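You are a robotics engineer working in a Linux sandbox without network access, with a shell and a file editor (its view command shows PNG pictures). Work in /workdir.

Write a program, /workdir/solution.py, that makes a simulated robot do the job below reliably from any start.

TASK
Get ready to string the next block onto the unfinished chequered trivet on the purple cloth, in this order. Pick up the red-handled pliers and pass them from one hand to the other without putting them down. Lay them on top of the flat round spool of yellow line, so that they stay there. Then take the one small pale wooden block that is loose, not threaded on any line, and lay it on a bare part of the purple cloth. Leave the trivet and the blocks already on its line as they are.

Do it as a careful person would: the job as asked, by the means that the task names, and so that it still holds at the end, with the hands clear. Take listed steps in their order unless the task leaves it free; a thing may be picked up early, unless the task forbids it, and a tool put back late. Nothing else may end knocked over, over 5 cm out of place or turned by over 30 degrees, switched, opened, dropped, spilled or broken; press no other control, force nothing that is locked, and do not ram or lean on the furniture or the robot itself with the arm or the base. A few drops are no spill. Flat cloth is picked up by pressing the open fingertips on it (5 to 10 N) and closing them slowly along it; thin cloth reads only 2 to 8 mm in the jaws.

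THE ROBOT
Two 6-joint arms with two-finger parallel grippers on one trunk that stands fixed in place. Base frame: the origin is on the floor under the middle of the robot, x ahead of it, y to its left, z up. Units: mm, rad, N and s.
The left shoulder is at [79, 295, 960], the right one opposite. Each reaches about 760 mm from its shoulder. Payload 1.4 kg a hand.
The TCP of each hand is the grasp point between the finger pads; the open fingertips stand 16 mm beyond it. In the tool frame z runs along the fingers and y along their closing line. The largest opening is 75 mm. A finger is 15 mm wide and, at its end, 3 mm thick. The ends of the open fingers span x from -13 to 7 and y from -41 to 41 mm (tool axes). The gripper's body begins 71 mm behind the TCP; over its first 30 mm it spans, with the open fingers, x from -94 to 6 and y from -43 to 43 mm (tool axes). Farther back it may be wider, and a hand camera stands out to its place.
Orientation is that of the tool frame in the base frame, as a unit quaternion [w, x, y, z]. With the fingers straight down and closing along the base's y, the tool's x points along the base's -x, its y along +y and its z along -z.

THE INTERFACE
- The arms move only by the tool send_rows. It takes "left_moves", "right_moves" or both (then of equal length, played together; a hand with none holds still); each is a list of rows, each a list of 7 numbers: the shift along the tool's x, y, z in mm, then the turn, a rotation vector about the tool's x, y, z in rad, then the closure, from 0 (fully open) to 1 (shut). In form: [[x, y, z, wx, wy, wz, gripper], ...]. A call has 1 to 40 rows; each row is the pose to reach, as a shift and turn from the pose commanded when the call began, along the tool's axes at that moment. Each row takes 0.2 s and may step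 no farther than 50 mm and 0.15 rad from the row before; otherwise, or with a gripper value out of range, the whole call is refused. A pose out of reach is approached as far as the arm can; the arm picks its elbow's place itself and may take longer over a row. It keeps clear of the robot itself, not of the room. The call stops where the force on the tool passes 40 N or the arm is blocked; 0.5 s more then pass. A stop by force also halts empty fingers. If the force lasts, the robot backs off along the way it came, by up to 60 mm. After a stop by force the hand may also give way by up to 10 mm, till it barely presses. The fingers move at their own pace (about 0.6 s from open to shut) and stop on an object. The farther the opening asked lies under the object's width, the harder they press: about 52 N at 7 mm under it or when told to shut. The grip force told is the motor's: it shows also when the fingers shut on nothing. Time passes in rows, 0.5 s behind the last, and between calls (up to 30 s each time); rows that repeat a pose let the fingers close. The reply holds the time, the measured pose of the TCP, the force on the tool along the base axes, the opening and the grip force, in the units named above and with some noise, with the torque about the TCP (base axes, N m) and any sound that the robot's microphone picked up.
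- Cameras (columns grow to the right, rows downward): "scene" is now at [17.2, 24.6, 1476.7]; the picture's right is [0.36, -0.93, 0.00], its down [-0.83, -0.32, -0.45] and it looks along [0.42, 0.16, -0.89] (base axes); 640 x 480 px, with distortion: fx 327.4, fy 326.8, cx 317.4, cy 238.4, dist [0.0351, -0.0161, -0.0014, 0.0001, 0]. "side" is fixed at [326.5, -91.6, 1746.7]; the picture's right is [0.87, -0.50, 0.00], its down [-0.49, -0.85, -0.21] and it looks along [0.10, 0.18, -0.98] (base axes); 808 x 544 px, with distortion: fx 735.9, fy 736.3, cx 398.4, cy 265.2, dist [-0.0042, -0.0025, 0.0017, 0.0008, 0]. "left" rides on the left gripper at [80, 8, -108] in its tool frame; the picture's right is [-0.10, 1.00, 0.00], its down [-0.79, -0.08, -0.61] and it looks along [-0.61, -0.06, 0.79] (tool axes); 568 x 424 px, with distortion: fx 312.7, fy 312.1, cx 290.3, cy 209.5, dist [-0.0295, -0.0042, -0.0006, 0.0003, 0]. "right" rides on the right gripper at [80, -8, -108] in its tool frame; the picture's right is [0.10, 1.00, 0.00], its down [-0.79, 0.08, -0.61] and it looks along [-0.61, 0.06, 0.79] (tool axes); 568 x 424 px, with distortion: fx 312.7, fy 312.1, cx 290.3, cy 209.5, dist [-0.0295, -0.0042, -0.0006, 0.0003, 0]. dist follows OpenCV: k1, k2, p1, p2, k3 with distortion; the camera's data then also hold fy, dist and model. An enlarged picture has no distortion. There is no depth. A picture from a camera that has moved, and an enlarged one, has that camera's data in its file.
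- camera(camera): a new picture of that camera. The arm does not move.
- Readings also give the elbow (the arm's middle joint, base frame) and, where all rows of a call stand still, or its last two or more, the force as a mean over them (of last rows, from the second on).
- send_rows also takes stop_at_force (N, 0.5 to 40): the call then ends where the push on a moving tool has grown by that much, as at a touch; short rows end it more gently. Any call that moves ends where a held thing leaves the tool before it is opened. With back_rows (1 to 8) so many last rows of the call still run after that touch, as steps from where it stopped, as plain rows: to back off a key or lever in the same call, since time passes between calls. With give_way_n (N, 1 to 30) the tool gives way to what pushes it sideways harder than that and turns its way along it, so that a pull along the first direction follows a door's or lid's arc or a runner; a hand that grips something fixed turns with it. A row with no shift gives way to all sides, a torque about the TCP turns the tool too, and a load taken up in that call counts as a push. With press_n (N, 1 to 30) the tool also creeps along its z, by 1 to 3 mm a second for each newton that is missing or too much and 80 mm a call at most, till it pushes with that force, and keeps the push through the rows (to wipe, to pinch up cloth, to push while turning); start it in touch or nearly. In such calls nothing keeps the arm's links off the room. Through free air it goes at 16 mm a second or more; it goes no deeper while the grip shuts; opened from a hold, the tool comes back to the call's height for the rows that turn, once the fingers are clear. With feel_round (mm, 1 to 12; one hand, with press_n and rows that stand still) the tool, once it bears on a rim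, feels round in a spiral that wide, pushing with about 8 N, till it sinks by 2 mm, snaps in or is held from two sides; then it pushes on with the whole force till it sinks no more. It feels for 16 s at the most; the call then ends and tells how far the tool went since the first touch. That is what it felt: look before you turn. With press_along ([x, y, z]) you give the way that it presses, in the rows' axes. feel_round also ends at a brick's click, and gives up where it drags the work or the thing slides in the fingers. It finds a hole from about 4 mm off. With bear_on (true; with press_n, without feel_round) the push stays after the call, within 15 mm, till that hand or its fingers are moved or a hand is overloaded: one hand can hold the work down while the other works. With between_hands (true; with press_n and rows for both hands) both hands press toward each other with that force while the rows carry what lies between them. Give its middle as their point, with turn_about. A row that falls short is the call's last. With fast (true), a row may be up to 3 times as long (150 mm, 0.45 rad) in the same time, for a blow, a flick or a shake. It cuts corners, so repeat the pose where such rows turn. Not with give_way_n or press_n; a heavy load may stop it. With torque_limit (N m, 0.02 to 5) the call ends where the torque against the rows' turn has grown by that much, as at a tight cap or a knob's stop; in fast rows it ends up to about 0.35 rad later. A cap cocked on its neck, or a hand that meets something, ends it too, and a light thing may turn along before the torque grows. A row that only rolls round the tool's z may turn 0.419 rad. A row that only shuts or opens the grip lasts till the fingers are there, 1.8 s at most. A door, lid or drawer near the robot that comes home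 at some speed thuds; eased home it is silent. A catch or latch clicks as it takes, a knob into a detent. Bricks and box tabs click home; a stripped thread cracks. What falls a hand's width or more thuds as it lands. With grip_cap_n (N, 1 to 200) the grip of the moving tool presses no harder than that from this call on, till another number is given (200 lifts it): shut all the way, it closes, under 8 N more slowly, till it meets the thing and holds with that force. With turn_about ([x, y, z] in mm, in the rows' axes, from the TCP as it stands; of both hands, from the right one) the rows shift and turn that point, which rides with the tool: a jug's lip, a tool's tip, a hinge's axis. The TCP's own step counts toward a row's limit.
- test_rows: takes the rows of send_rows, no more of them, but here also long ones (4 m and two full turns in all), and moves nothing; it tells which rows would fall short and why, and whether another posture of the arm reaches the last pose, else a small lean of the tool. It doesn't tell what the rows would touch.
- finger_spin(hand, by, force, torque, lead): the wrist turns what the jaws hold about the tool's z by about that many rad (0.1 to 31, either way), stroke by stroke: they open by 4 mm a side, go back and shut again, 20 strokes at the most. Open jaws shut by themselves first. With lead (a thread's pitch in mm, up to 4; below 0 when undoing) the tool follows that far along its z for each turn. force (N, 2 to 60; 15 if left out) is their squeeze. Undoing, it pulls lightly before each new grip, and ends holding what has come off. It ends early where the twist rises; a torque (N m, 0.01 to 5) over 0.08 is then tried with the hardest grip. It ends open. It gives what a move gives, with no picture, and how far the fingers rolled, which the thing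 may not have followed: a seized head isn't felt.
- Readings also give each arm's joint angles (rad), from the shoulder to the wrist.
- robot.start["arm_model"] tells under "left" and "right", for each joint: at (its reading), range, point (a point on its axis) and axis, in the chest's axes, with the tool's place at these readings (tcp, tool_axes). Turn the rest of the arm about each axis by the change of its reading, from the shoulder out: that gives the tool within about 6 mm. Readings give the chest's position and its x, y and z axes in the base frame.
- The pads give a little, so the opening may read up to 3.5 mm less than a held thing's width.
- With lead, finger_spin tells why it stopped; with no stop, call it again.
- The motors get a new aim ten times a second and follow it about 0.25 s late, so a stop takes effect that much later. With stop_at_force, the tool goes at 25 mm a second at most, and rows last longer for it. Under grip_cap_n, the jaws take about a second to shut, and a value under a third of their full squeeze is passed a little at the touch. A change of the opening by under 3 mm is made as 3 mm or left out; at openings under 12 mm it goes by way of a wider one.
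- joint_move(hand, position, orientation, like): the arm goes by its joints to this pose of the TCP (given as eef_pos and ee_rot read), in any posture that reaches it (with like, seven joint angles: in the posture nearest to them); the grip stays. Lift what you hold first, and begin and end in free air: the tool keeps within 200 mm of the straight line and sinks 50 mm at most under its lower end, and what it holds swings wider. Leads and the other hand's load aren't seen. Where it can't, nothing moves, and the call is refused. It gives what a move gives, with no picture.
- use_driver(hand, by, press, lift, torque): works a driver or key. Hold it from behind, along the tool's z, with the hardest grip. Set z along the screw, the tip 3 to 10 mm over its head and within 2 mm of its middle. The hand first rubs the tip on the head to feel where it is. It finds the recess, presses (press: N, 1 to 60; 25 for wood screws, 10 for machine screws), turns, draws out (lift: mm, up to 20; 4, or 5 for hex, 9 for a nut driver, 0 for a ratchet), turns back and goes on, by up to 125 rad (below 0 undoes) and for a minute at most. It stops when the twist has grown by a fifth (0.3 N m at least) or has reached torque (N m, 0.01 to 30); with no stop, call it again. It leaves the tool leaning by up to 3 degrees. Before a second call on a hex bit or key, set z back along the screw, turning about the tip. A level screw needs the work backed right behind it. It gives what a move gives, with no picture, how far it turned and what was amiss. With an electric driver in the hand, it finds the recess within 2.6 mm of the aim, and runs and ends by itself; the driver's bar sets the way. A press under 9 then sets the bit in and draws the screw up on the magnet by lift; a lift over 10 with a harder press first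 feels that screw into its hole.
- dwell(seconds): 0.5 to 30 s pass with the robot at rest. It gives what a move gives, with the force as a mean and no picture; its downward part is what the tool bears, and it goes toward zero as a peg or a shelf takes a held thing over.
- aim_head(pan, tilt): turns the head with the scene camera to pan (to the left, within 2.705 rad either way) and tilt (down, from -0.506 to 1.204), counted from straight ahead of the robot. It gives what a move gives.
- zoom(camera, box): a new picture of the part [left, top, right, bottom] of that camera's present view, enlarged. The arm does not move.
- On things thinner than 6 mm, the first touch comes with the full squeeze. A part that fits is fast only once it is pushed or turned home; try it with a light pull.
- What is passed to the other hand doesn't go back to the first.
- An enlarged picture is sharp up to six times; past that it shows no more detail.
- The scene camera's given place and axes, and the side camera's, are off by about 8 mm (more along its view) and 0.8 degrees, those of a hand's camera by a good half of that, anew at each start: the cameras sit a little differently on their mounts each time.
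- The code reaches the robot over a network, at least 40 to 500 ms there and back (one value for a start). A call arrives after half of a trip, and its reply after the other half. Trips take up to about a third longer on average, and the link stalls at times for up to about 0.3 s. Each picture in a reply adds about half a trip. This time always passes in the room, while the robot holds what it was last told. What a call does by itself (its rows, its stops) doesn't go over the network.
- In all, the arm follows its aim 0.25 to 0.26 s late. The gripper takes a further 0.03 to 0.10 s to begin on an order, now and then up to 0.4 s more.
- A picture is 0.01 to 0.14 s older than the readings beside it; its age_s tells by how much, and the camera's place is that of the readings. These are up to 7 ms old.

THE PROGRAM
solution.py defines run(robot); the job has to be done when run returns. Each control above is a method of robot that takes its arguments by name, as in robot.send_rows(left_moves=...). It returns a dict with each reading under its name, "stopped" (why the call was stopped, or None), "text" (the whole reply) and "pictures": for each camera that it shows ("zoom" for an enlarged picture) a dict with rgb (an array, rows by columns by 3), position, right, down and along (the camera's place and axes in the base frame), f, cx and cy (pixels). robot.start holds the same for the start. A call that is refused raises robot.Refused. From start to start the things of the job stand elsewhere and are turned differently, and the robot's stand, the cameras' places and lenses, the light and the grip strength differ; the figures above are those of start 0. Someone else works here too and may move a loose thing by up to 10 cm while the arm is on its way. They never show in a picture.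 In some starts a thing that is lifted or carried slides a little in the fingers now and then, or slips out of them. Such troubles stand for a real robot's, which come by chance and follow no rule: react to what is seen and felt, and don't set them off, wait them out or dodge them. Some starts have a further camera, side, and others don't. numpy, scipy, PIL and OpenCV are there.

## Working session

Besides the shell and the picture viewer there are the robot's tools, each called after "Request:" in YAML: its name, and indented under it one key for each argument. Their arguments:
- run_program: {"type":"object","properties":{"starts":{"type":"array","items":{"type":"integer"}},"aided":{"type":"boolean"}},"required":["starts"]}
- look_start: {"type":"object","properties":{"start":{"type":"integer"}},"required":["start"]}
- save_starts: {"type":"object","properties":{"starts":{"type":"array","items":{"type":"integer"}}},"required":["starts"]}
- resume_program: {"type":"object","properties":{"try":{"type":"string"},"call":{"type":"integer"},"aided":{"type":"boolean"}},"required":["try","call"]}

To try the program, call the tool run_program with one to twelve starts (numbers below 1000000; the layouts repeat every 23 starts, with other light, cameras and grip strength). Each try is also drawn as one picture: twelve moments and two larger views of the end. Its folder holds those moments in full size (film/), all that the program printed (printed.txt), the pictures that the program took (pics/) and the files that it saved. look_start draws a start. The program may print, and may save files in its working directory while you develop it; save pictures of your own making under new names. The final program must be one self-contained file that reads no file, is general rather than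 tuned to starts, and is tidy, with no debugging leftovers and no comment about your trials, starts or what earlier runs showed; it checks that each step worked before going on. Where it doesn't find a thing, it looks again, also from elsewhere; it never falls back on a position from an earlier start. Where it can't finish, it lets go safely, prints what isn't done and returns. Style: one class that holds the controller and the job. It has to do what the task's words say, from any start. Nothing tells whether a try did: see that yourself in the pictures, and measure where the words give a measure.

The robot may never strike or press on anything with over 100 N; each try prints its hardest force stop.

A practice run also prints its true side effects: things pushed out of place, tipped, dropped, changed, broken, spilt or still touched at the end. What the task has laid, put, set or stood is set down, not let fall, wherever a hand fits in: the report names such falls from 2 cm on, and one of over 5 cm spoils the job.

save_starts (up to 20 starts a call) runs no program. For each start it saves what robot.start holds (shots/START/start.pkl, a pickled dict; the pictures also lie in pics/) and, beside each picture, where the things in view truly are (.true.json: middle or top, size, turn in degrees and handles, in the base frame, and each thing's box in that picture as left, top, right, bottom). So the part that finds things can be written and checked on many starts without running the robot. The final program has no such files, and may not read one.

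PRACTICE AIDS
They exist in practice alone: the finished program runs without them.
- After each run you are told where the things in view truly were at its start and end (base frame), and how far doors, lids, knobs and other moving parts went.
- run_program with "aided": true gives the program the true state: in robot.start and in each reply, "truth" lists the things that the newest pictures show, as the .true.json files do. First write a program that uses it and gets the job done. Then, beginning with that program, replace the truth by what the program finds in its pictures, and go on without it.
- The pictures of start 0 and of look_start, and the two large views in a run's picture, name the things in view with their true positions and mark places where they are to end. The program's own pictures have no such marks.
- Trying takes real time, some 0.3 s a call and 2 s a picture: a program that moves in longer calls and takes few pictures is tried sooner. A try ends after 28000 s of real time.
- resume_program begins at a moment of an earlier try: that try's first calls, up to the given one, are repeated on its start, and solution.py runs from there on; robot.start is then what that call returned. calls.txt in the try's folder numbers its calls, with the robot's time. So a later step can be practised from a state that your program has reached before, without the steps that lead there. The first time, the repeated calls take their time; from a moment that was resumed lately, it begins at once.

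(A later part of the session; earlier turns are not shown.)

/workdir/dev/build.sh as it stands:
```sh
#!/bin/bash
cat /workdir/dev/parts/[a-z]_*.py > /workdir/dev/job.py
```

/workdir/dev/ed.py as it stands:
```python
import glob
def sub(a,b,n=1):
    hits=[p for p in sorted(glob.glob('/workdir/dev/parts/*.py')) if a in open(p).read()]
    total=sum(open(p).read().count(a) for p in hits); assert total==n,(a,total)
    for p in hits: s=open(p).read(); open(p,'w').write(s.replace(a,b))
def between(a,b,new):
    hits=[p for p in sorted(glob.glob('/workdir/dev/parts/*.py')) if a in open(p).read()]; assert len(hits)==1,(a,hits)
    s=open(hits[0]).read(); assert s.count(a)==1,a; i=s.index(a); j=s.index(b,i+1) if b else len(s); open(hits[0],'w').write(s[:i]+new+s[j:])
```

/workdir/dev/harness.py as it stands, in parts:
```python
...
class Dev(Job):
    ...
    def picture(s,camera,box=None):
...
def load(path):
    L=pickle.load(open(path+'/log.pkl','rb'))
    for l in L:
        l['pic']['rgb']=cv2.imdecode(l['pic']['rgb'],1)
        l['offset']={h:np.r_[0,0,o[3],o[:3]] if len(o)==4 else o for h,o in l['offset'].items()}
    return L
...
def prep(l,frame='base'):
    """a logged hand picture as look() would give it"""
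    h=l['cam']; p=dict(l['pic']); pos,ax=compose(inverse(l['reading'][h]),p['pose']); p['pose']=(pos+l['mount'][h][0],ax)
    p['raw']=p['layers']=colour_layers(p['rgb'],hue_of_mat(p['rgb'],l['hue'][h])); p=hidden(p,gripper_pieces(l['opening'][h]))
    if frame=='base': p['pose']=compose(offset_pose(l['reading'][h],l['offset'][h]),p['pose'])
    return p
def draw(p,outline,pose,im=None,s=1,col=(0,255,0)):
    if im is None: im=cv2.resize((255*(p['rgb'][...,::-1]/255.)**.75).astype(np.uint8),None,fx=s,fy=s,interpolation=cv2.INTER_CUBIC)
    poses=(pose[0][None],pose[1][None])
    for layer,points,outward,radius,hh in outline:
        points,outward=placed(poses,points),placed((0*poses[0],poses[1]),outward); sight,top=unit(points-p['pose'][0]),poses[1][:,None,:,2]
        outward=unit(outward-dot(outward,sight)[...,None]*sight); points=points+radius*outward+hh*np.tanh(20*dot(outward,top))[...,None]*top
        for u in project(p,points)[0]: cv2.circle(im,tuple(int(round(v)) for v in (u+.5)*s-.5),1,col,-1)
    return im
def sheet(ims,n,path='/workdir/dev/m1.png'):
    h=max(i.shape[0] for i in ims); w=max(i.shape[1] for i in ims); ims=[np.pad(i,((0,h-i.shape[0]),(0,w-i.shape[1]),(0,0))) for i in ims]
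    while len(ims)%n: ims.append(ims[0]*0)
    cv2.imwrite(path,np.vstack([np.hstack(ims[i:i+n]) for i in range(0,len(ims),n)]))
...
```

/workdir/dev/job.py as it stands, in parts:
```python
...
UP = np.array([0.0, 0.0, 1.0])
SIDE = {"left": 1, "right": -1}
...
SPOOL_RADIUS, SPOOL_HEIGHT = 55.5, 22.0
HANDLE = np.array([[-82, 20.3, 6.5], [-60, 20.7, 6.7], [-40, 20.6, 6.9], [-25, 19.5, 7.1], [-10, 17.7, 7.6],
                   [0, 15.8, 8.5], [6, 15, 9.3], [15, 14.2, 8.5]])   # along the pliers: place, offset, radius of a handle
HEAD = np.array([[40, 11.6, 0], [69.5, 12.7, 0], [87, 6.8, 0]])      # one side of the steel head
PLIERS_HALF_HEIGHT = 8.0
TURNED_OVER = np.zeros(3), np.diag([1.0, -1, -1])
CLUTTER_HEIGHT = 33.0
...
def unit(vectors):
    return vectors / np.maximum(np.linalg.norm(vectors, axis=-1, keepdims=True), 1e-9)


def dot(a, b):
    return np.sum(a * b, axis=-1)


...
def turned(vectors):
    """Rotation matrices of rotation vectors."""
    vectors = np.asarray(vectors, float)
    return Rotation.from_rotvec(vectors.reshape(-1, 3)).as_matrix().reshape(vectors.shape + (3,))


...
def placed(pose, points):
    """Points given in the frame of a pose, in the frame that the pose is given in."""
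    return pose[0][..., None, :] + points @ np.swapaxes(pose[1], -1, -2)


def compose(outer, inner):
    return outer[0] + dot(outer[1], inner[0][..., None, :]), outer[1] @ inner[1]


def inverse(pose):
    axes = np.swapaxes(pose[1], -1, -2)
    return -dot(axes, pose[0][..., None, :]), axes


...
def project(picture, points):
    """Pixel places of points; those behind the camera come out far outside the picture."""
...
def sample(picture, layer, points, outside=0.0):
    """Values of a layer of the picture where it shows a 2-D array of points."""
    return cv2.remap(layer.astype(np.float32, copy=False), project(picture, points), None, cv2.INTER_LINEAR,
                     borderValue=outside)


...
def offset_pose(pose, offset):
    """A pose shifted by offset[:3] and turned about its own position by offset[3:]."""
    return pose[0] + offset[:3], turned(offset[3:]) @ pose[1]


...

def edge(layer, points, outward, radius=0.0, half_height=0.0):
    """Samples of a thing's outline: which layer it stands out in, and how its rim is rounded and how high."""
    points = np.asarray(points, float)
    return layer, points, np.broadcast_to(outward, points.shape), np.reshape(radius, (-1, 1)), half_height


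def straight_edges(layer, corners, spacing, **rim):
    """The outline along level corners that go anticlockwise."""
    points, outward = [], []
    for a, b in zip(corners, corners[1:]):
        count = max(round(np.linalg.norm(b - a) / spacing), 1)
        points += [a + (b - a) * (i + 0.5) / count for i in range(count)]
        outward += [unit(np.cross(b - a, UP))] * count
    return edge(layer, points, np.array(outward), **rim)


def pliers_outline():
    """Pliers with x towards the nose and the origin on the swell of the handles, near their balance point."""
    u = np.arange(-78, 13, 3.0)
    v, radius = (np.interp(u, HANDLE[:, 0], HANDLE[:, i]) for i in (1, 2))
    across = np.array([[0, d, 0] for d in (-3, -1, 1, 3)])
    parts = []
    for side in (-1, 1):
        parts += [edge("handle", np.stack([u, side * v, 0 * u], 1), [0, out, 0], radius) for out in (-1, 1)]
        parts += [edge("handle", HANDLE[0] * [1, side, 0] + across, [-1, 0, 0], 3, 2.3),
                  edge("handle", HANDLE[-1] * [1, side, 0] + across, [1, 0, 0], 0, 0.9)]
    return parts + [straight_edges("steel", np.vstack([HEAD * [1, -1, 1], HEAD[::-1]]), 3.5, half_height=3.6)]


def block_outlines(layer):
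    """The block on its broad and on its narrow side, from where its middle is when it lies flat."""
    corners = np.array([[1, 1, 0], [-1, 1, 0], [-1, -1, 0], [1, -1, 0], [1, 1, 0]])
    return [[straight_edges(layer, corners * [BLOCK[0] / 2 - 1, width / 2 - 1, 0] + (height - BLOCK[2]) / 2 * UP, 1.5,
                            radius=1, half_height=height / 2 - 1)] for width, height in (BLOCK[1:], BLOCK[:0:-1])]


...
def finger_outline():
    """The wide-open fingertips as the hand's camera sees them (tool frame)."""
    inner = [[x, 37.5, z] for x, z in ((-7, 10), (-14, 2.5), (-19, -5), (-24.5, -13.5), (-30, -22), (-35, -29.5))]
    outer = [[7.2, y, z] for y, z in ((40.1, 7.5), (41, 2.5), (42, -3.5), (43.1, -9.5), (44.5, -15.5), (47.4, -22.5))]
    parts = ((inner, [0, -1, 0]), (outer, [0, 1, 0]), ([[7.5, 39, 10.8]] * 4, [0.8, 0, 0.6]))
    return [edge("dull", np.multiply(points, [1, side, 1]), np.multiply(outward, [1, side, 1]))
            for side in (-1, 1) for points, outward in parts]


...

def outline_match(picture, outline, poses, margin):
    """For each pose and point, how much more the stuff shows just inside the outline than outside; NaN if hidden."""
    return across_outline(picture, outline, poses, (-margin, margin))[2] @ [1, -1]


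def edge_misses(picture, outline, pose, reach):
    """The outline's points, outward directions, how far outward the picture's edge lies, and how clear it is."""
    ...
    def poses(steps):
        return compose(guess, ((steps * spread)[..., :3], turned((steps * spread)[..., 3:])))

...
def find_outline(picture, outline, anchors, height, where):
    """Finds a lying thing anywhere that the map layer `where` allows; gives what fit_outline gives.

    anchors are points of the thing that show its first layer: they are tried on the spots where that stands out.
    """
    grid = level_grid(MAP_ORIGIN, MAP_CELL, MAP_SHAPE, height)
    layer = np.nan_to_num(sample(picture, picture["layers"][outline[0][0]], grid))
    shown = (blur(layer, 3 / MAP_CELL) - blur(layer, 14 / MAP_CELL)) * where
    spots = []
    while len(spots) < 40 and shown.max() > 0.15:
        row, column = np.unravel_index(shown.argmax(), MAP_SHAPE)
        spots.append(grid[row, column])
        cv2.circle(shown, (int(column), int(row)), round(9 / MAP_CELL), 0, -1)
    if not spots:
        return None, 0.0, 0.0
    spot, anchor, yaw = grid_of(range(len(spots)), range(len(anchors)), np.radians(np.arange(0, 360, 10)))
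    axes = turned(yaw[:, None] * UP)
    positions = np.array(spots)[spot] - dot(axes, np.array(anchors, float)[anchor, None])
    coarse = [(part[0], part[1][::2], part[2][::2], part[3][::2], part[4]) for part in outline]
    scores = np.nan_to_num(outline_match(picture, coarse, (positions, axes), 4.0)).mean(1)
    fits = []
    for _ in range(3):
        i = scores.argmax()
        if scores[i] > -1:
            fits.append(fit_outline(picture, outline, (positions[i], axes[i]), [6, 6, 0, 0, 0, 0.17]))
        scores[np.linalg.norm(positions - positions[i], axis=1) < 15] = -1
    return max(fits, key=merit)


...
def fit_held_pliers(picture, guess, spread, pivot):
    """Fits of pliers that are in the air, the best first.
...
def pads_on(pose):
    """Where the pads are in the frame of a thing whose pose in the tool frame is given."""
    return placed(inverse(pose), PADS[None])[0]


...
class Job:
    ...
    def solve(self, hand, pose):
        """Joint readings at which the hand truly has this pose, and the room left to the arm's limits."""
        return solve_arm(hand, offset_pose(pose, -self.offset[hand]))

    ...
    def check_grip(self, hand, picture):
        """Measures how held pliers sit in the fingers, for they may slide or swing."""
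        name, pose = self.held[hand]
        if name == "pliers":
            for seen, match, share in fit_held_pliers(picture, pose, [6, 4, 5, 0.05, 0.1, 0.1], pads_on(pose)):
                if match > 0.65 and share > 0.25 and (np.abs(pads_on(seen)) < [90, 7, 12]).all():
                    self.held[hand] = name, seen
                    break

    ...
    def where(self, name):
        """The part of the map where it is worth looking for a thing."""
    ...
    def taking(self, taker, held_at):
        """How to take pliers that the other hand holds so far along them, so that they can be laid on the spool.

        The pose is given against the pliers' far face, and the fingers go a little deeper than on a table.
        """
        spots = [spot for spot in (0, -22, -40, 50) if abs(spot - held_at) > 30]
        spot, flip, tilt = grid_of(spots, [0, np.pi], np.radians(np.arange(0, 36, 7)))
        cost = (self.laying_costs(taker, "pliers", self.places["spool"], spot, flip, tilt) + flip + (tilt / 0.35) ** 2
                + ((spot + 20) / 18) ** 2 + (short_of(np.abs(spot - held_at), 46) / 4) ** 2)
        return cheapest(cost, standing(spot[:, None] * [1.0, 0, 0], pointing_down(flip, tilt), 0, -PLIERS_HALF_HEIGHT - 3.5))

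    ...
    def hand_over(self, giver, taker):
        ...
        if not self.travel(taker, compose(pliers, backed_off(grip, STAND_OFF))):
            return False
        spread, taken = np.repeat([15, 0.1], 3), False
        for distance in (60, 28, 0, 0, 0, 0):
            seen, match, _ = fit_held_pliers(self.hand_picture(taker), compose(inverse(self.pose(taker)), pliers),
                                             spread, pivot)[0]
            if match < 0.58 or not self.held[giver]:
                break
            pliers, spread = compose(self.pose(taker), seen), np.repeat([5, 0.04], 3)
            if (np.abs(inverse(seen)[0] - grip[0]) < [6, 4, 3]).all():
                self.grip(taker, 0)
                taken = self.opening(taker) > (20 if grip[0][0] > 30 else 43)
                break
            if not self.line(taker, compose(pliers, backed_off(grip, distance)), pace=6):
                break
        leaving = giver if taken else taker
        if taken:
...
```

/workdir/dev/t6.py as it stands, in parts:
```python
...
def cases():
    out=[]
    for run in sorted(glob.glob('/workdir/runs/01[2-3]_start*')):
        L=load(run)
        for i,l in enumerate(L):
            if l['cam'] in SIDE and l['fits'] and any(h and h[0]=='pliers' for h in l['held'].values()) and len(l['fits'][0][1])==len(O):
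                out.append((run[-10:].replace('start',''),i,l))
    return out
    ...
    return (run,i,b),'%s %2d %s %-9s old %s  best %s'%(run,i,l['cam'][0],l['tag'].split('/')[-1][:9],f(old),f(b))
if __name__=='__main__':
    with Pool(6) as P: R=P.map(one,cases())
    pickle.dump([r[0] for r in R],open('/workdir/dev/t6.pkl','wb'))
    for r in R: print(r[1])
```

View /workdir/dev/m1.png

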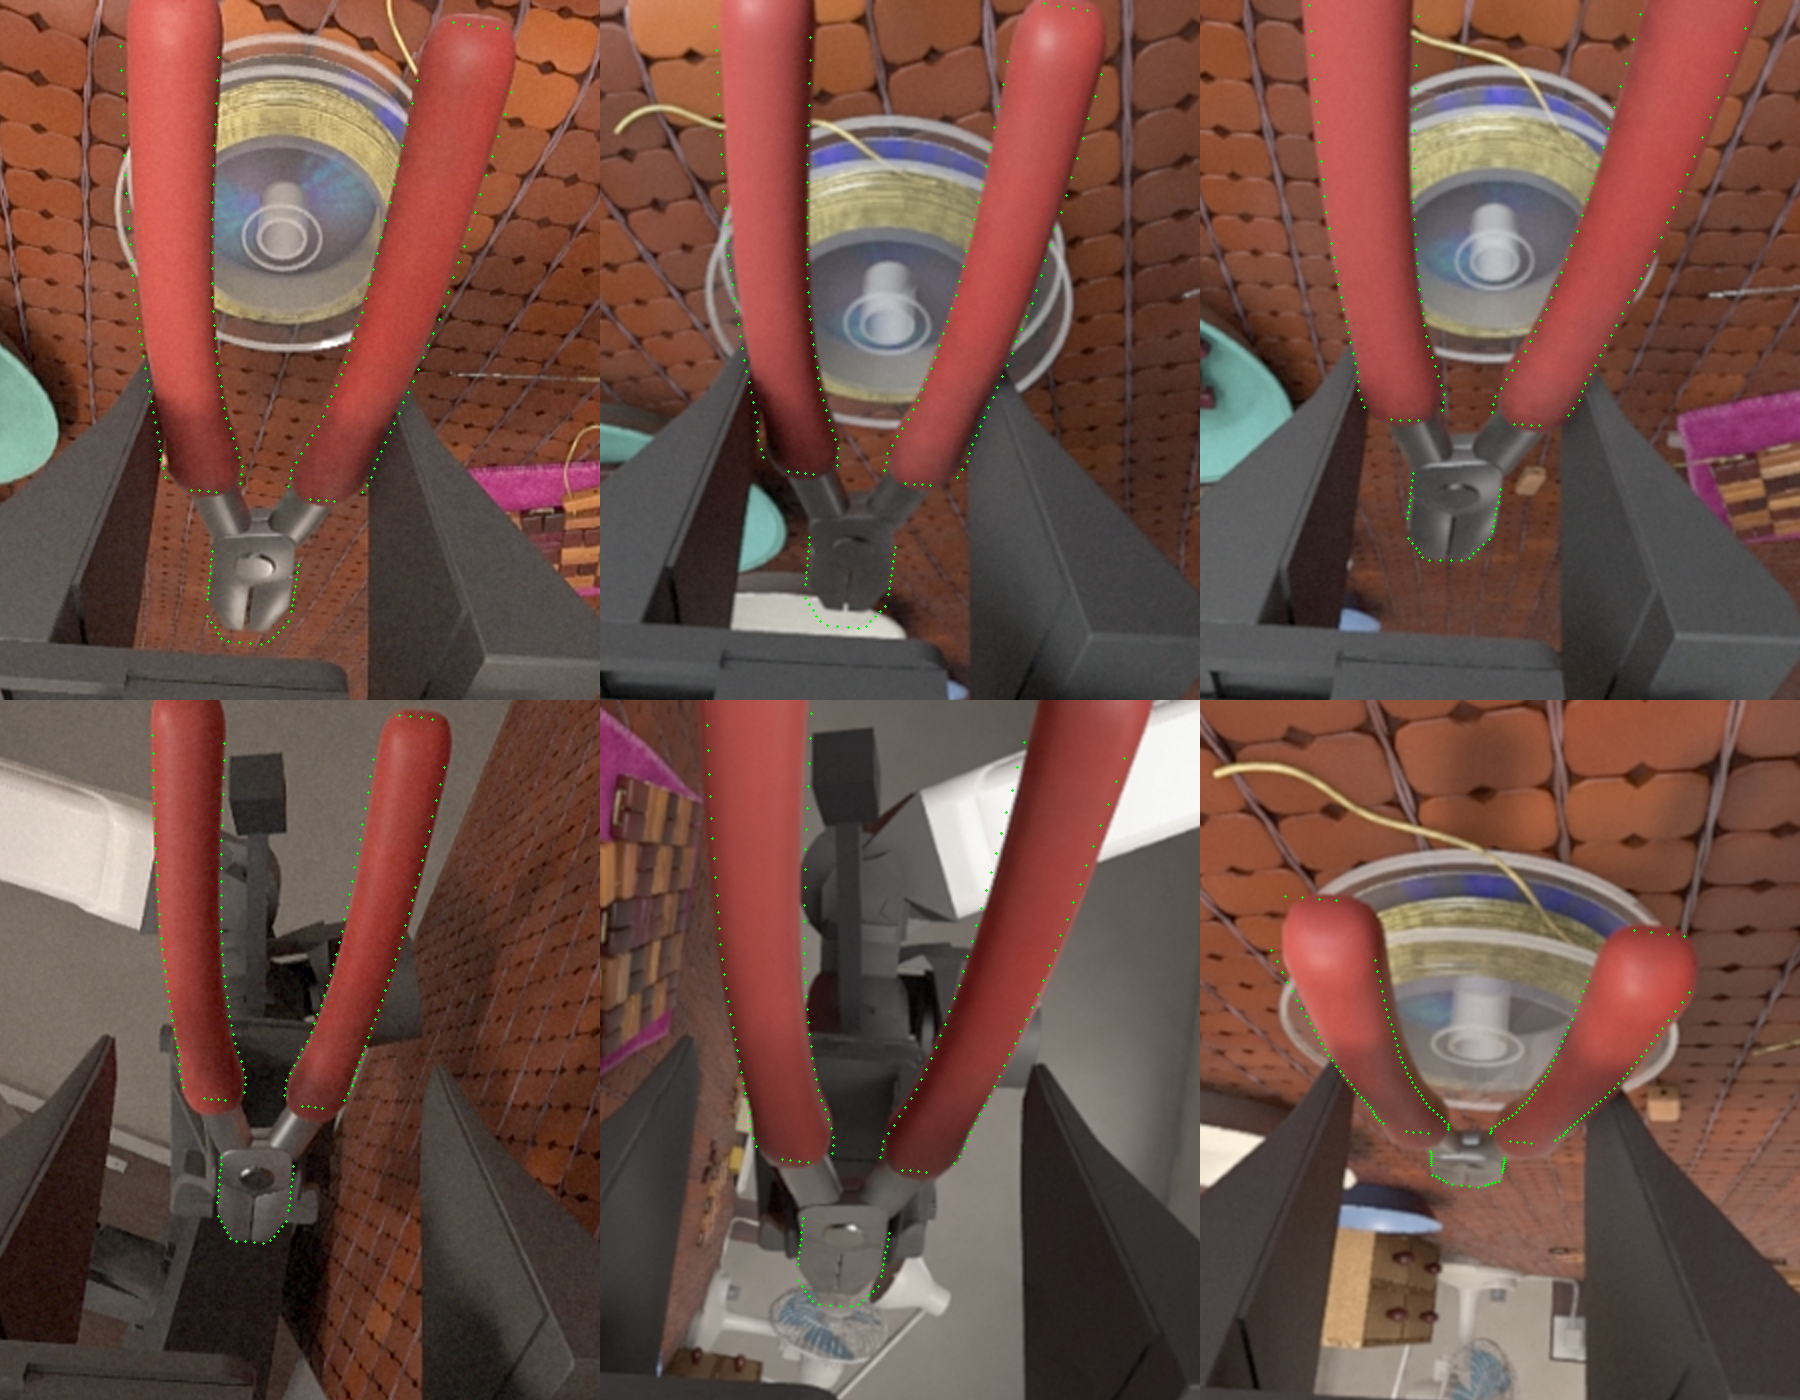

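```bash
cd /workdir; python - <<'E'
import sys; sys.path.insert(0,'/workdir/dev')
from ed import *
between('def edge(layer','def straight_edges','''def edge(layer, points, outward, radius=0.0, half_height=0.0, along=None):
    """Samples of a thing's outline: which layer it stands out in, and how its rim is rounded and how high.

    The outline runs level unless `along` tells its direction.
    """
    points = np.asarray(points, float)
    outward = np.broadcast_to(unit(np.asarray(outward, float)), points.shape)
    along = np.cross(UP, outward) if along is None else np.broadcast_to(along, points.shape)
    return layer, points, outward, along, np.broadcast_to(radius, len(points))[:, None], half_height


''')
between('def pliers_outline','def block_outlines','''def pliers_outline():
    """Pliers with x towards the nose and the origin on the swell of the handles, near their balance point."""
    u = np.arange(-78, 13, 3.0)
    v, radius = (np.interp(u, HANDLE[:, 0], HANDLE[:, i]) for i in (1, 2))
    across = np.linspace(-3, 3, 6)[:, None] * [0, 1, 0]
    parts = []
    for side in (-1, 1):
        middle = np.stack([u, side * v, 0 * u], 1)
        parts += [edge("handle", middle, out * np.cross(UP, np.gradient(middle, axis=0)), radius) for out in (-1, 1)]
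        parts += [edge("handle", HANDLE[end] * [1, side, 0] + across, [out, 0, 0], *rim)
                  for end, out, rim in ((0, -1, ENDS[0]), (-1, 1, ENDS[1]))]
    return parts + [straight_edges("steel", np.vstack([HEAD * [1, -1, 1], HEAD[::-1]]), 3.5, half_height=ENDS[2][0])]


''')
sub('''PLIERS_HALF_HEIGHT = 8.0
''','''ENDS = [(3, 2.3), (0, 0.9), (3.6,)]
PLIERS_HALF_HEIGHT = 8.0
''')
between('    parts = ((inner, [0, -1, 0])','def outline_match','''    parts = ((inner, [0, -1, 0], [0.6, 0, 0.8]), (outer, [0, 1, 0], [0, -0.2, 1]),
             ([[7.5, 39, 10.8]] * 4, [0.8, 0, 0.6], [0, 1, 0]))
    return [edge("dull", mirror * points, mirror * outward, along=mirror * along)
            for mirror in np.array([[1, -1, 1], [1, 1, 1]]) for points, outward, along in parts]


def across_outline(picture, outline, poses, steps):
    """For each pose: the outline's points, their outward directions, and their layers' values so many mm outward."""
    found, top, back = [], poses[1][:, None, :, 2], np.swapaxes(poses[1], 1, 2)
    for layer, points, outward, along, radius, half_height in outline:
        points = placed(poses, points)
        normal = unit(np.cross(along @ back, points - picture["pose"][0]))
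        outward = np.where(dot(normal, outward @ back)[..., None] < 0, -normal, normal)
        points = points + radius * outward + half_height * np.tanh(20 * dot(outward, top))[..., None] * top
        values = [sample(picture, picture["layers"][layer], points + step * outward, np.nan) for step in steps]
        found.append((points, outward, np.stack(values, -1)))
    return [np.concatenate(parts, 1) for parts in zip(*found)]


''')
sub('''    coarse = [(part[0], part[1][::2], part[2][::2], part[3][::2], part[4]) for part in outline]
''','''    coarse = [(layer, *(values[::2] for values in rim), half_height) for layer, *rim, half_height in outline]
''')
s=open('/workdir/dev/harness.py').read()
i=s.index('    for layer,points,outward,radius,hh in outline:'); j=s.index('    return im\n')
s=s[:i]+'''    q=dict(p,layers={o[0]:np.zeros((2,2),np.float32) for o in outline})
    for u in project(p,across_outline(q,outline,poses,[0.])[0])[0]: cv2.circle(im,tuple(int(round(v)) for v in (u+.5)*s-.5),1,col,-1)
'''+s[j:]
open('/workdir/dev/harness.py','w').write(s)
E
dev/build.sh
cat > dev/t9.py <<'E'
import sys; sys.path.insert(0,'/workdir/dev')
from t6 import *
REF={(r,i):b for r,i,b in pickle.load(open('/workdir/dev/t6.pkl','rb'))}
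D=[]
for run,i,l in cases():
    if (run,i) in REF and not (l['held'][l['cam']] and REF[run,i][0][0]>30) and not (run[:3]=='012' and run[-1]!='3' and i%3): D.append([(run,i),prep(l,'tool'),REF[run,i],False])
for run in sorted(glob.glob('/workdir/runs/01[2-3]_start*')):
    for i,l in enumerate(load(run)):
        if l['cam'] in SIDE and l['fits'] and not any(l['held'].values()) and len(l['fits'][0][1])==len(O) and l['fits'][0][2][1]>.8 and l['fits'][0][2][2]>.5:
            D.append([(run[-10:],i),prep(l),l['fits'][0][2][0],True])
print(len(D),sum(d[3] for d in D))
U=np.array([-82,-60,-40,-25,-12,-3,4,9,15.])
x=np.r_[[np.interp(U,HANDLE[:,0],HANDLE[:,k]) for k in(1,2)][0],np.interp(U,HANDLE[:,0],HANDLE[:,2]),-82,15,3,2.3,1,.9,3.6,11.6,12.7,6.8,87]
x0=x.copy()
def model(x):
    H=np.stack([U,x[:9],x[9:18]],1); H[0,0],H[-1,0]=x[18:20]; job.HANDLE=H; job.ENDS=[x[20:22],x[22:24],x[24:25]]
    job.HEAD=np.array([[40,x[25],0],[69.5,x[26],0],[x[28],x[27],0]]); return job.pliers_outline()
def pts(p,o,pose): return across_outline(p,o,(pose[0][None],pose[1][None]),[0.])[0][0]
def step(pose,s): return compose(pose,(s[:3],turned(s[3:])))
sig=np.r_[[1.5]*18,2,2,2,2,2,2,1.5,1.5,1.5,1.5,1]
for it in range(8):
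    o=model(x); os_=[model(x+.05*e) for e in np.eye(len(x))]; model(x)
    assert all(sum(len(a[1]) for a in q)==sum(len(a[1]) for a in o) for q in os_)
    A=np.diag(1/sig**2); b=(x0-x)/sig**2; keep=[]; res=[]
    for d in D:
        k,p,pose,table=d; P,N,miss,clear=edge_misses(p,o,pose,3.5 if it<4 else 2.5)
        Jm=np.stack([dot(pts(p,q,pose)-P,N)/.05 for q in os_],1)
        Jp=np.stack([dot(pts(p,o,step(pose,e*h))-P,N)/h for e,h in zip(np.eye(6),[.1]*3+[1e-3]*3)]+[np.ones(len(P))],1)
        w=clear/(1+(miss/(1.5 if it<3 else .7))**2)*.3
        pr=np.diag(1/np.array([20,20,.3 if table else 20,.003 if table else .3,.003 if table else .3,.3,.4])**2)
        Hpp=np.linalg.inv(Jp.T*w@Jp+pr); Hpm=Jp.T*w@Jm; gp=Jp.T*w@miss
        A+=Jm.T*w@Jm-Hpm.T@Hpp@Hpm; b+=Jm.T*w@miss-Hpm.T@Hpp@gp; keep.append((Hpp,Hpm,gp)); res.append(np.median(np.abs(miss[clear>.5])))
    dx=np.linalg.solve(A,b); x=x+dx
    for d,(Hpp,Hpm,gp) in zip(D,keep): d[2]=step(d[2],(Hpp@(gp-Hpm@dx))[:6])
    print(it,np.mean(res))
print(x[:9],x[9:18],x[18:],sep='\n'); o=model(x)
for d in D:
    if not d[3] and d[0][0][:3]=='013': print(d[0],d[2][0].round(),'%.2f'%d[2][1][2,0],'ref',REF[d[0]][0].round(),'%.2f'%REF[d[0]][1][2,0])
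pickle.dump([(*d[0],d[2]) for d in D if not d[3]],open('/workdir/dev/t9.pkl','wb'))
sheet([draw(d[1],o,d[2],s=2)[:700,300:900] for d in D if d[0] in [('013_7',21),('013_3',19),('012_3',18),('013_7',18),('013_8',27),('013_5',33)]],3)
E
time python dev/t9.py | sed 's/\[ */[/g; s/\. / /g; s/  */ /g'
```

```text
80 15
0 0.4996131
1 0.34542307
2 0.34647638
3 0.35076883
4 0.32464457
5 0.31472135
6 0.3126335
7 0.3109686
[20.33 21.04 20.86 19.67 18.17 16.77 15.49 14.67 13.95]
[6.68 6.64 6.69 6.8 7.06 7.42 8.23 8.69 8.29]
[-81.84 13.48 2.85 2.14 2.31 4.3 4.75 11.43 12.46 6.72 87.47]
('013_3', 13) [-1 5 121.] 0.37 ref [-5 5 122.] 0.39
('013_3', 14) [-9 2 67.] 0.16 ref [-11 2 67.] 0.13
('013_3', 15) [-13 0 35.] 0.19 ref [-10 -0 28.] 0.04
('013_3', 16) [-16 -2 9.] 0.24 ref [-10 -2 4.] 0.14
('013_3', 17) [10 -0 -15.] -0.15 ref [-5 0 -5.] 0.02
('013_3', 18) [-11 0 4.] 0.18 ref [-9 0 -2.] 0.08
('013_3', 19) [-9 -0 2.] 0.15 ref [-9 -0 -2.] 0.13
('013_3', 20) [-7 0 1.] 0.13 ref [-9 0 -1.] 0.11
('013_3', 21) [-4 -0 -2.] 0.10 ref [-7 0 -3.] 0.11
('013_5', 18) [39 6 107.] 0.58 ref [34 5 114.] 0.58
('013_5', 19) [4 5 67.] 0.57 ref [6 5 65.] 0.59
('013_5', 20) [1 -1 34.] 0.55 ref [3 -2 31.] 0.56
('013_5', 21) [-6 1 10.] 0.58 ref [-5 0 8.] 0.59
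('013_5', 22) [-20 2 22.] 0.59 ref [-18 2 19.] 0.61
('013_5', 24) [33 4 107.] 0.74 ref [36 4 101.] 0.76
('013_5', 25) [8 2 72.] 0.62 ref [11 2 68.] 0.66
('013_5', 26) [-1 -1 37.] 0.57 ref [2 -2 35.] 0.60
('013_5', 27) [-15 6 21.] 0.62 ref [-14 6 19.] 0.63
('013_5', 28) [-18 -6 22.] 0.60 ref [-16 -6 21.] 0.61
('013_5', 29) [-18 2 24.] 0.60 ref [-15 2 20.] 0.62
('013_5', 30) [-18 0 22.] 0.60 ref [-16 1 22.] 0.63
('013_5', 31) [-18 1 22.] 0.61 ref [-16 1 21.] 0.61
('013_5', 32) [-17 1 21.] 0.61 ref [-12 -0 16.] 0.60
('013_5', 33) [-16 1 21.] 0.61 ref [-18 1 20.] 0.61
('013_5', 34) [-16 2 21.] 0.61 ref [-18 1 21.] 0.61
('013_7', 16) [11 -1 109.] 0.44 ref [11 -1 110.] 0.55
('013_7', 17) [-6 -4 69.] 0.26 ref [-8 -4 68.] 0.19
('013_7', 18) [-11 -1 35.] 0.18 ref [-11 -1 36.] 0.17
('013_7', 19) [-9 1 1.] 0.15 ref [-9 1 3.] 0.18
('013_7', 20) [7 0 -13.] -0.10 ref [-6 0 -6.] 0.02
('013_7', 21) [-11 1 3.] 0.17 ref [-9 0 -3.] 0.12
('013_7', 22) [-11 0 2.] 0.17 ref [-9 -0 -3.] 0.10
('013_7', 23) [-9 0 1.] 0.14 ref [-9 0 -3.] 0.11
('013_7', 24) [-8 0 -0.] 0.13 ref [-9 0 -3.] 0.12
('013_8', 24) [12 -2 129.] 0.16 ref [6 -1 137.] 0.28
('013_8', 25) [-8 17 73.] 0.31 ref [-10 17 71.] 0.24
('013_8', 26) [-8 -2 35.] 0.33 ref [-9 -2 33.] 0.25
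('013_8', 27) [-4 -0 4.] 0.27 ref [-6 -0 3.] 0.20
('013_8', 28) [15 -1 -14.] -0.02 ref [-1 -0 -3.] 0.15
('013_8', 29) [-2 -0 1.] 0.23 ref [-4 -0 -1.] 0.16
('013_8', 30) [-2 -0 1.] 0.22 ref [-3 -0 -2.] 0.16
('013_8', 31) [-1 -1 -1.] 0.20 ref [-7 -1 2.] 0.20
('013_8', 32) [-1 -1 -0.] 0.20 ref [-7 -1 1.] 0.21
real	1m43.733s
user	1m40.163s
sys	0m3.686s
```

View /workdir/dev/m1.png

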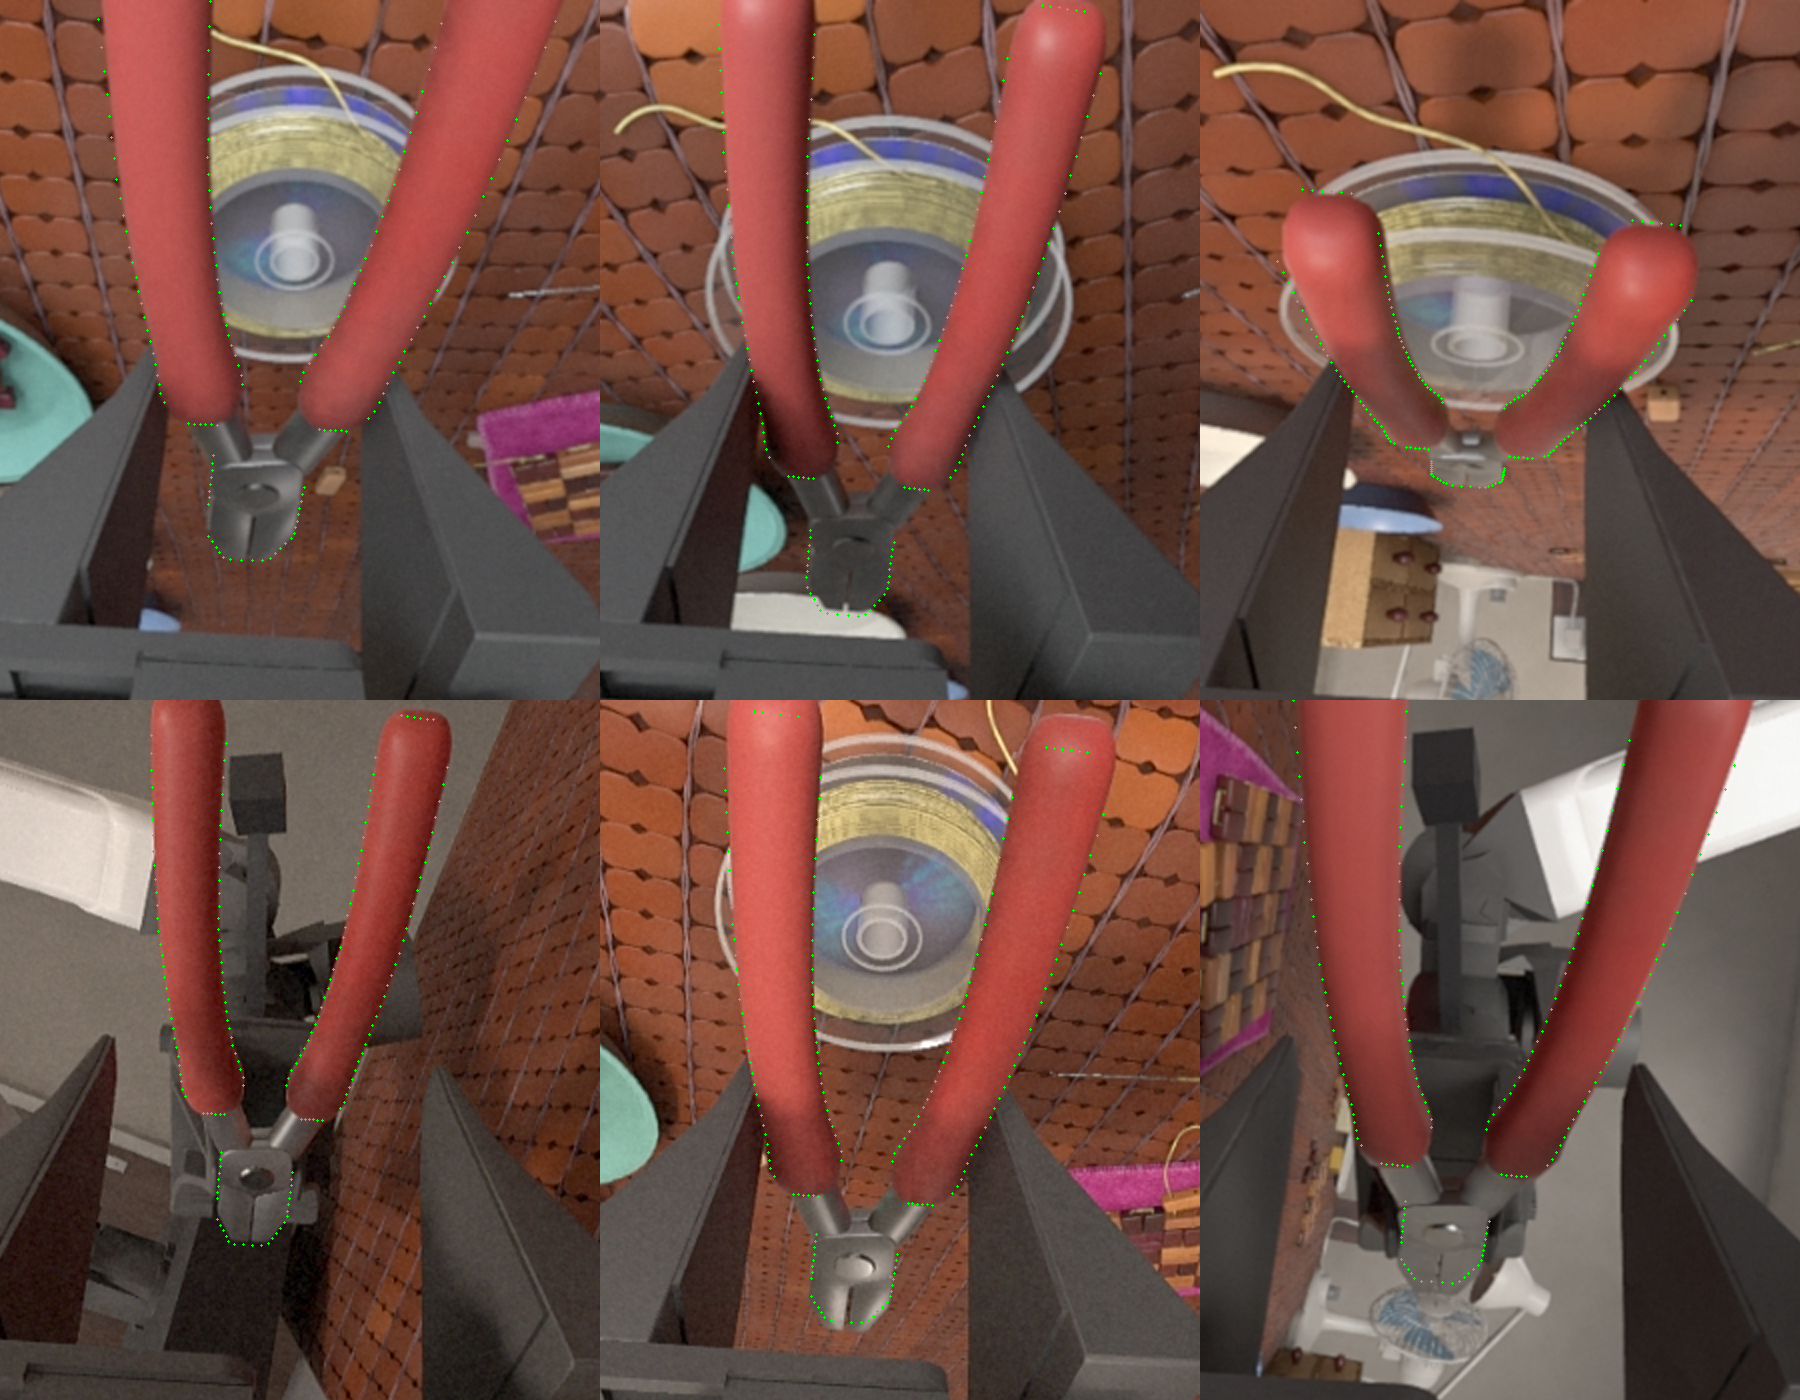

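```bash
cd /workdir; python - <<'E'
import sys; sys.path.insert(0,'/workdir/dev')
from ed import *
between('HANDLE = np.array','PLIERS_HALF_HEIGHT = 8.0','''HANDLE = np.array([[-82, 20.3, 6.7], [-60, 21, 6.65], [-40, 20.85, 6.7], [-25, 19.7, 6.8], [-12, 18.2, 7.05],
                   [-3, 16.8, 7.4], [4, 15.5, 8.2], [9, 14.7, 8.7], [13.5, 14, 8.3]])   # along it: place, offset, radius
HEAD = np.array([[40, 11.4, 0], [69.5, 12.5, 0], [87.5, 6.7, 0]])    # one side of the pliers' steel head
''')
sub('''for end, out, rim in ((0, -1, ENDS[0]), (-1, 1, ENDS[1]))]''','''for end, out, rim in ((0, -1, (2.9, 2.1)), (-1, 1, (2.3, 4.3)))]''')
sub('half_height=ENDS[2][0]','half_height=4.7')
E
dev/build.sh
cat > dev/t10.py <<'E'
import sys; sys.path.insert(0,'/workdir/dev')
from t6 import *
REF={(r,i):b for r,i,b in pickle.load(open('/workdir/dev/t9.pkl','rb'))}
def chain(cs):
    out=[]; world=held=None
    for run,i,l in cs:
        h=l['cam']; own=bool(l['held'][h]); g=l['fits'][0][3]
        if own and g[0][0]>30: continue
        p=prep(l,'tool'); tool=offset_pose(l['reading'][h],l['offset'][h])
        if not own:
            first=g[0][2]>95
            if not first: g=compose(inverse(tool),world)
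            r=fit_held_pliers(p,g,np.repeat([15,.1] if first else [4,.03],3),np.array([50,0,0.]))[0]; world=compose(tool,r[0]); held=r[0]
        else:
            r=fit_held_pliers(p,held,[4,4,4,.05,.06,.1],pads_on(held))[0]; held=r[0]
        f=lambda r:'%s %.2f'%(r[0].round(),r[1][2,0])
        out.append('%s %2d %d %s %.2f/%.2f ref %s'%(run,i,own,f(r[0]),r[1],r[2],f(REF[run,i]) if (run,i) in REF else ''))
    return out
if __name__=='__main__':
    C=cases(); runs=sorted({c[0] for c in C if c[0] not in('012_5','012_8')})
    with Pool(2) as P: R=P.map(chain,[[c for c in C if c[0]==r] for r in runs],1)
    for r in R: print('\n'.join(r))
E
time OMP_NUM_THREADS=1 python dev/t10.py | sed 's/\[ */[/g; s/\. / /g; s/  */ /g'
```

```text
012_3 13 0 [30 7 112.] 0.53 0.75/0.68 ref [27 7 118.] 0.61
012_3 14 0 [20 -1 61.] 0.37 0.75/0.75 ref [20 -1 60.] 0.36
012_3 15 0 [7 1 30.] 0.36 0.79/0.86 ref [5 1 32.] 0.39
012_3 16 0 [8 1 1.] 0.31 0.79/0.84 ref [8 1 1.] 0.31
012_3 17 1 [21 0 -12.] 0.14 0.85/0.59 ref [21 0 -12.] 0.14
012_3 18 1 [14 0 -5.] 0.27 0.99/0.73 ref [13 1 -5.] 0.27
012_3 19 1 [14 1 -5.] 0.27 0.99/0.72 ref [13 1 -5.] 0.27
012_3 20 1 [12 1 -5.] 0.26 0.99/0.69 ref [12 1 -5.] 0.26
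012_3 21 1 [13 1 -5.] 0.26 0.99/0.71 ref [13 1 -5.] 0.27
013_3 13 0 [1 5 116.] 0.31 0.80/0.86 ref [-1 5 121.] 0.37
013_3 14 0 [-10 2 69.] 0.20 0.78/0.93 ref [-9 2 67.] 0.16
013_3 15 0 [-12 0 34.] 0.19 0.76/0.97 ref [-13 0 35.] 0.19
013_3 16 0 [-12 -2 6.] 0.20 0.86/0.88 ref [-16 -2 9.] 0.24
013_3 17 1 [-10 0 3.] 0.17 0.89/0.67 ref [10 -0 -15.] -0.15
013_3 18 1 [-10 0 3.] 0.17 0.97/0.69 ref [-11 0 4.] 0.18
013_3 19 1 [-10 -0 2.] 0.16 1.00/0.66 ref [-9 -0 2.] 0.15
013_3 20 1 [-8 0 2.] 0.15 1.00/0.67 ref [-7 0 1.] 0.13
013_3 21 1 [-7 0 1.] 0.14 0.99/0.67 ref [-4 -0 -2.] 0.10
013_5 18 0 [38 6 110.] 0.60 0.73/0.61 ref [39 6 107.] 0.58
013_5 19 0 [4 5 68.] 0.57 0.80/0.93 ref [4 5 67.] 0.57
013_5 20 0 [1 -1 34.] 0.55 0.81/0.93 ref [1 -1 34.] 0.55
013_5 21 0 [-6 1 10.] 0.58 0.80/0.94 ref [-6 1 10.] 0.58
013_5 22 0 [-20 2 22.] 0.60 0.80/0.95 ref [-20 2 22.] 0.59
013_5 24 0 [34 4 105.] 0.73 0.76/0.71 ref [33 4 107.] 0.74
013_5 25 0 [9 2 70.] 0.61 0.79/0.91 ref [8 2 72.] 0.62
013_5 26 0 [-1 -1 38.] 0.57 0.81/0.97 ref [-1 -1 37.] 0.57
013_5 27 0 [-16 6 21.] 0.62 0.78/0.94 ref [-15 6 21.] 0.62
013_5 28 0 [-18 -7 22.] 0.60 0.79/0.93 ref [-18 -6 22.] 0.60
013_5 29 0 [-18 2 24.] 0.60 0.82/0.96 ref [-18 2 24.] 0.60
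013_5 30 1 [-18 0 22.] 0.60 0.78/0.85 ref [-18 0 22.] 0.60
013_5 31 1 [-18 1 22.] 0.61 0.87/0.84 ref [-18 1 22.] 0.61
013_5 32 1 [-17 1 21.] 0.61 0.95/0.85 ref [-17 1 21.] 0.61
013_5 33 1 [-16 1 21.] 0.61 0.85/0.84 ref [-16 1 21.] 0.61
013_5 34 1 [-16 2 20.] 0.61 0.86/0.84 ref [-16 2 21.] 0.61
013_7 16 0 [12 -1 107.] 0.41 0.80/0.81 ref [11 -1 109.] 0.44
013_7 17 0 [-5 -4 67.] 0.24 0.83/0.92 ref [-6 -4 69.] 0.26
013_7 18 0 [-11 -1 35.] 0.17 0.84/0.96 ref [-11 -1 35.] 0.18
013_7 19 0 [-9 1 0.] 0.14 0.91/0.84 ref [-9 1 1.] 0.15
013_7 20 1 [-9 1 0.] 0.13 0.90/0.70 ref [7 0 -13.] -0.10
013_7 21 1 [-9 1 1.] 0.15 0.96/0.71 ref [-11 1 3.] 0.17
013_7 22 1 [-9 -0 0.] 0.15 0.99/0.71 ref [-11 0 2.] 0.17
013_7 23 1 [-9 0 1.] 0.15 0.99/0.71 ref [-9 0 1.] 0.14
013_7 24 1 [-9 0 0.] 0.14 0.99/0.71 ref [-8 0 -0.] 0.13
013_8 24 0 [11 -2 132.] 0.26 0.76/0.76 ref [12 -2 129.] 0.16
013_8 25 0 [-8 17 72.] 0.32 0.82/0.93 ref [-8 17 73.] 0.31
013_8 26 0 [-6 -2 32.] 0.30 0.80/0.93 ref [-8 -2 35.] 0.33
013_8 27 0 [-3 -0 3.] 0.26 0.79/0.92 ref [-4 -0 4.] 0.27
013_8 28 1 [-0 -0 -0.] 0.21 0.84/0.72 ref [15 -1 -14.] -0.02
013_8 29 1 [-2 -0 1.] 0.22 0.88/0.75 ref [-2 -0 1.] 0.23
013_8 30 1 [-2 -0 1.] 0.22 0.88/0.75 ref [-2 -0 1.] 0.22
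013_8 31 1 [-1 -1 -0.] 0.21 0.92/0.73 ref [-1 -1 -1.] 0.20
013_8 32 1 [-1 -1 -0.] 0.20 0.95/0.72 ref [-1 -1 -0.] 0.20
real	1m31.738s
user	2m53.101s
sys	0m0.822s
```

```bash
cd /workdir; python - <<'E'
import sys; sys.path.insert(0,'/workdir/dev')
from ed import *
sub('np.repeat([5, 0.04], 3)','np.repeat([4, 0.03], 3)')
sub('[6, 4, 5, 0.05, 0.1, 0.1], pads_on(pose)','[4, 4, 4, 0.05, 0.06, 0.1], pads_on(pose)')
sub('< [90, 7, 12]','< [90, 7, 18]')
sub('-PLIERS_HALF_HEIGHT - 3.5','-PLIERS_HALF_HEIGHT - 4.5')
E
dev/build.sh; grep -A26 '> hand_over' runs/013_start5/dbg.txt | sed -E 's/( [0-9.-]+\/[0-9.]+){4,}/ ../g; s/  +/ /g' | cut -c1-140 | head -36
```

```text
 115.2 > hand_over left right
 117.5 grip r (75.0) 75.0 0.0
 117.5 = taking right (3.4, [-28. 0. 5.6] z(0,35) x[-0.82 0. -0.57])
 117.5 = meeting left [565.1 -21.7 887.5] z(-79,95) x[-0.98 -0.19 -0.1 ]
 138.4 move l [564. -21. 889.] err [-1.5 0.8 1.8] [ 0.2 -1. -0.2] trim [-0. 0. -1.] op 23.7 
 138.4 held #17 l [48.3 2.1 17.8] x [-0.99 -0.04 -0.14] z [ 0.13 0.01 -0.99] ..
 154.9 move r [ 497. -161. 884.] err [ 0.3 1.1 -1.3] [-0.1 0.2 -0.2] trim [ 1. -0. 1.] op 75.0 
 162.6 move r [ 479. -112. 884.] err [ 0.2 -0.6 -2.3] [ 0.3 -0.2 0.1] trim [0. 0. 2.] op 75.0 
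 170.4 move r [485. -78. 888.] err [0.2 0.8 1. ] [ 0.3 -0. 0.2] trim [ 0. -0. 2.] op 75.0 
 176.6 move r [481. -54. 884.] err [-0.1 -0.9 -0.7] [-0.1 0.3 0.2] trim [0. 0. 2.] op 75.0 
 182.4 move r [466. -63. 883.] err [-0.6 -0.3 -0.6] [-0.2 0.6 0.1] trim [1. 0. 2.] op 75.0 
 188.1 grip r (75.0) 75.0 0.0
 192.5 move r [ 468. -134. 886.] err [ 0.6 -0.2 -0.4] [-0.2 -0.6 -0.3] trim [0. 1. 2.] op 75.0 
 192.5 < hand_over False ..
 192.5 < pass_pliers None
 192.5 > pass_pliers
 192.5 > hand_over left right
 193.7 grip r (75.0) 75.0 0.2
 193.7 = taking right (3.6, [-28. 0. 5.6] z(0,35) x[-0.82 0. -0.57])
 193.7 = meeting left [564.2 -17.9 886.4] z(-79,94) x[-0.98 -0.19 -0.09]
 202.2 move l [564. -17. 890.] err [-0.6 0.8 3.6] [-0.1 -0.8 0.1] trim [-0. -0. -2.] op 23.7 
 202.2 held #23 l [47.4 1.9 19.1] x [-1. -0.06 0.04] z [-0.04 0.05 -1. ] ..
 210.0 move r [ 478. -153. 889.] err [-0.7 0.4 1.2] [ 0. -0.5 0.2] trim [1. 0. 2.] op 75.0 
 218.0 move r [ 481. -111. 889.] err [0.1 0.6 0.1] [-0. -0.2 -0.1] trim [1. 0. 2.] op 75.0 
 225.1 move r [480. -79. 890.] err [-0.8 -0.9 1.6] [-0. 0.1 -0.2] trim [1. 0. 1.] op 75.0 
 231.6 move r [470. -58. 883.] err [ 0.9 0.3 -2.9] [-0. 0.4 0.4] trim [1. 0. 3.] op 75.0 
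 237.7 move r [468. -62. 891.] err [ 1.2 -0.7 2.3] [-0.2 0.2 0. ] trim [0. 1. 1.] op 75.0 
 244.1 move r [468. -62. 886.] err [-1.6 0.9 0.3] [ 0.2 -0.2 -0. ] trim [1. 0. 1.] op 75.0 
 250.2 grip r (0) 52.8 60.0
 251.8 grip l (75.0) 74.7 0.0
 256.3 move l [555. 51. 889.] err [-0.2 -0.2 -4.4] [-0.1 1.5 0.1] trim [ 0. -0. -0.] op 74.7 
 256.3 held #30 r [-21.2 0.2 20.7] x [-0.82 0.02 0.57] z [-0.57 -0.01 -0.82] ..
 256.3 < hand_over True ..
 256.3 < pass_pliers None
 256.3 > lay_pliers
 256.3 > put_down right spool
```

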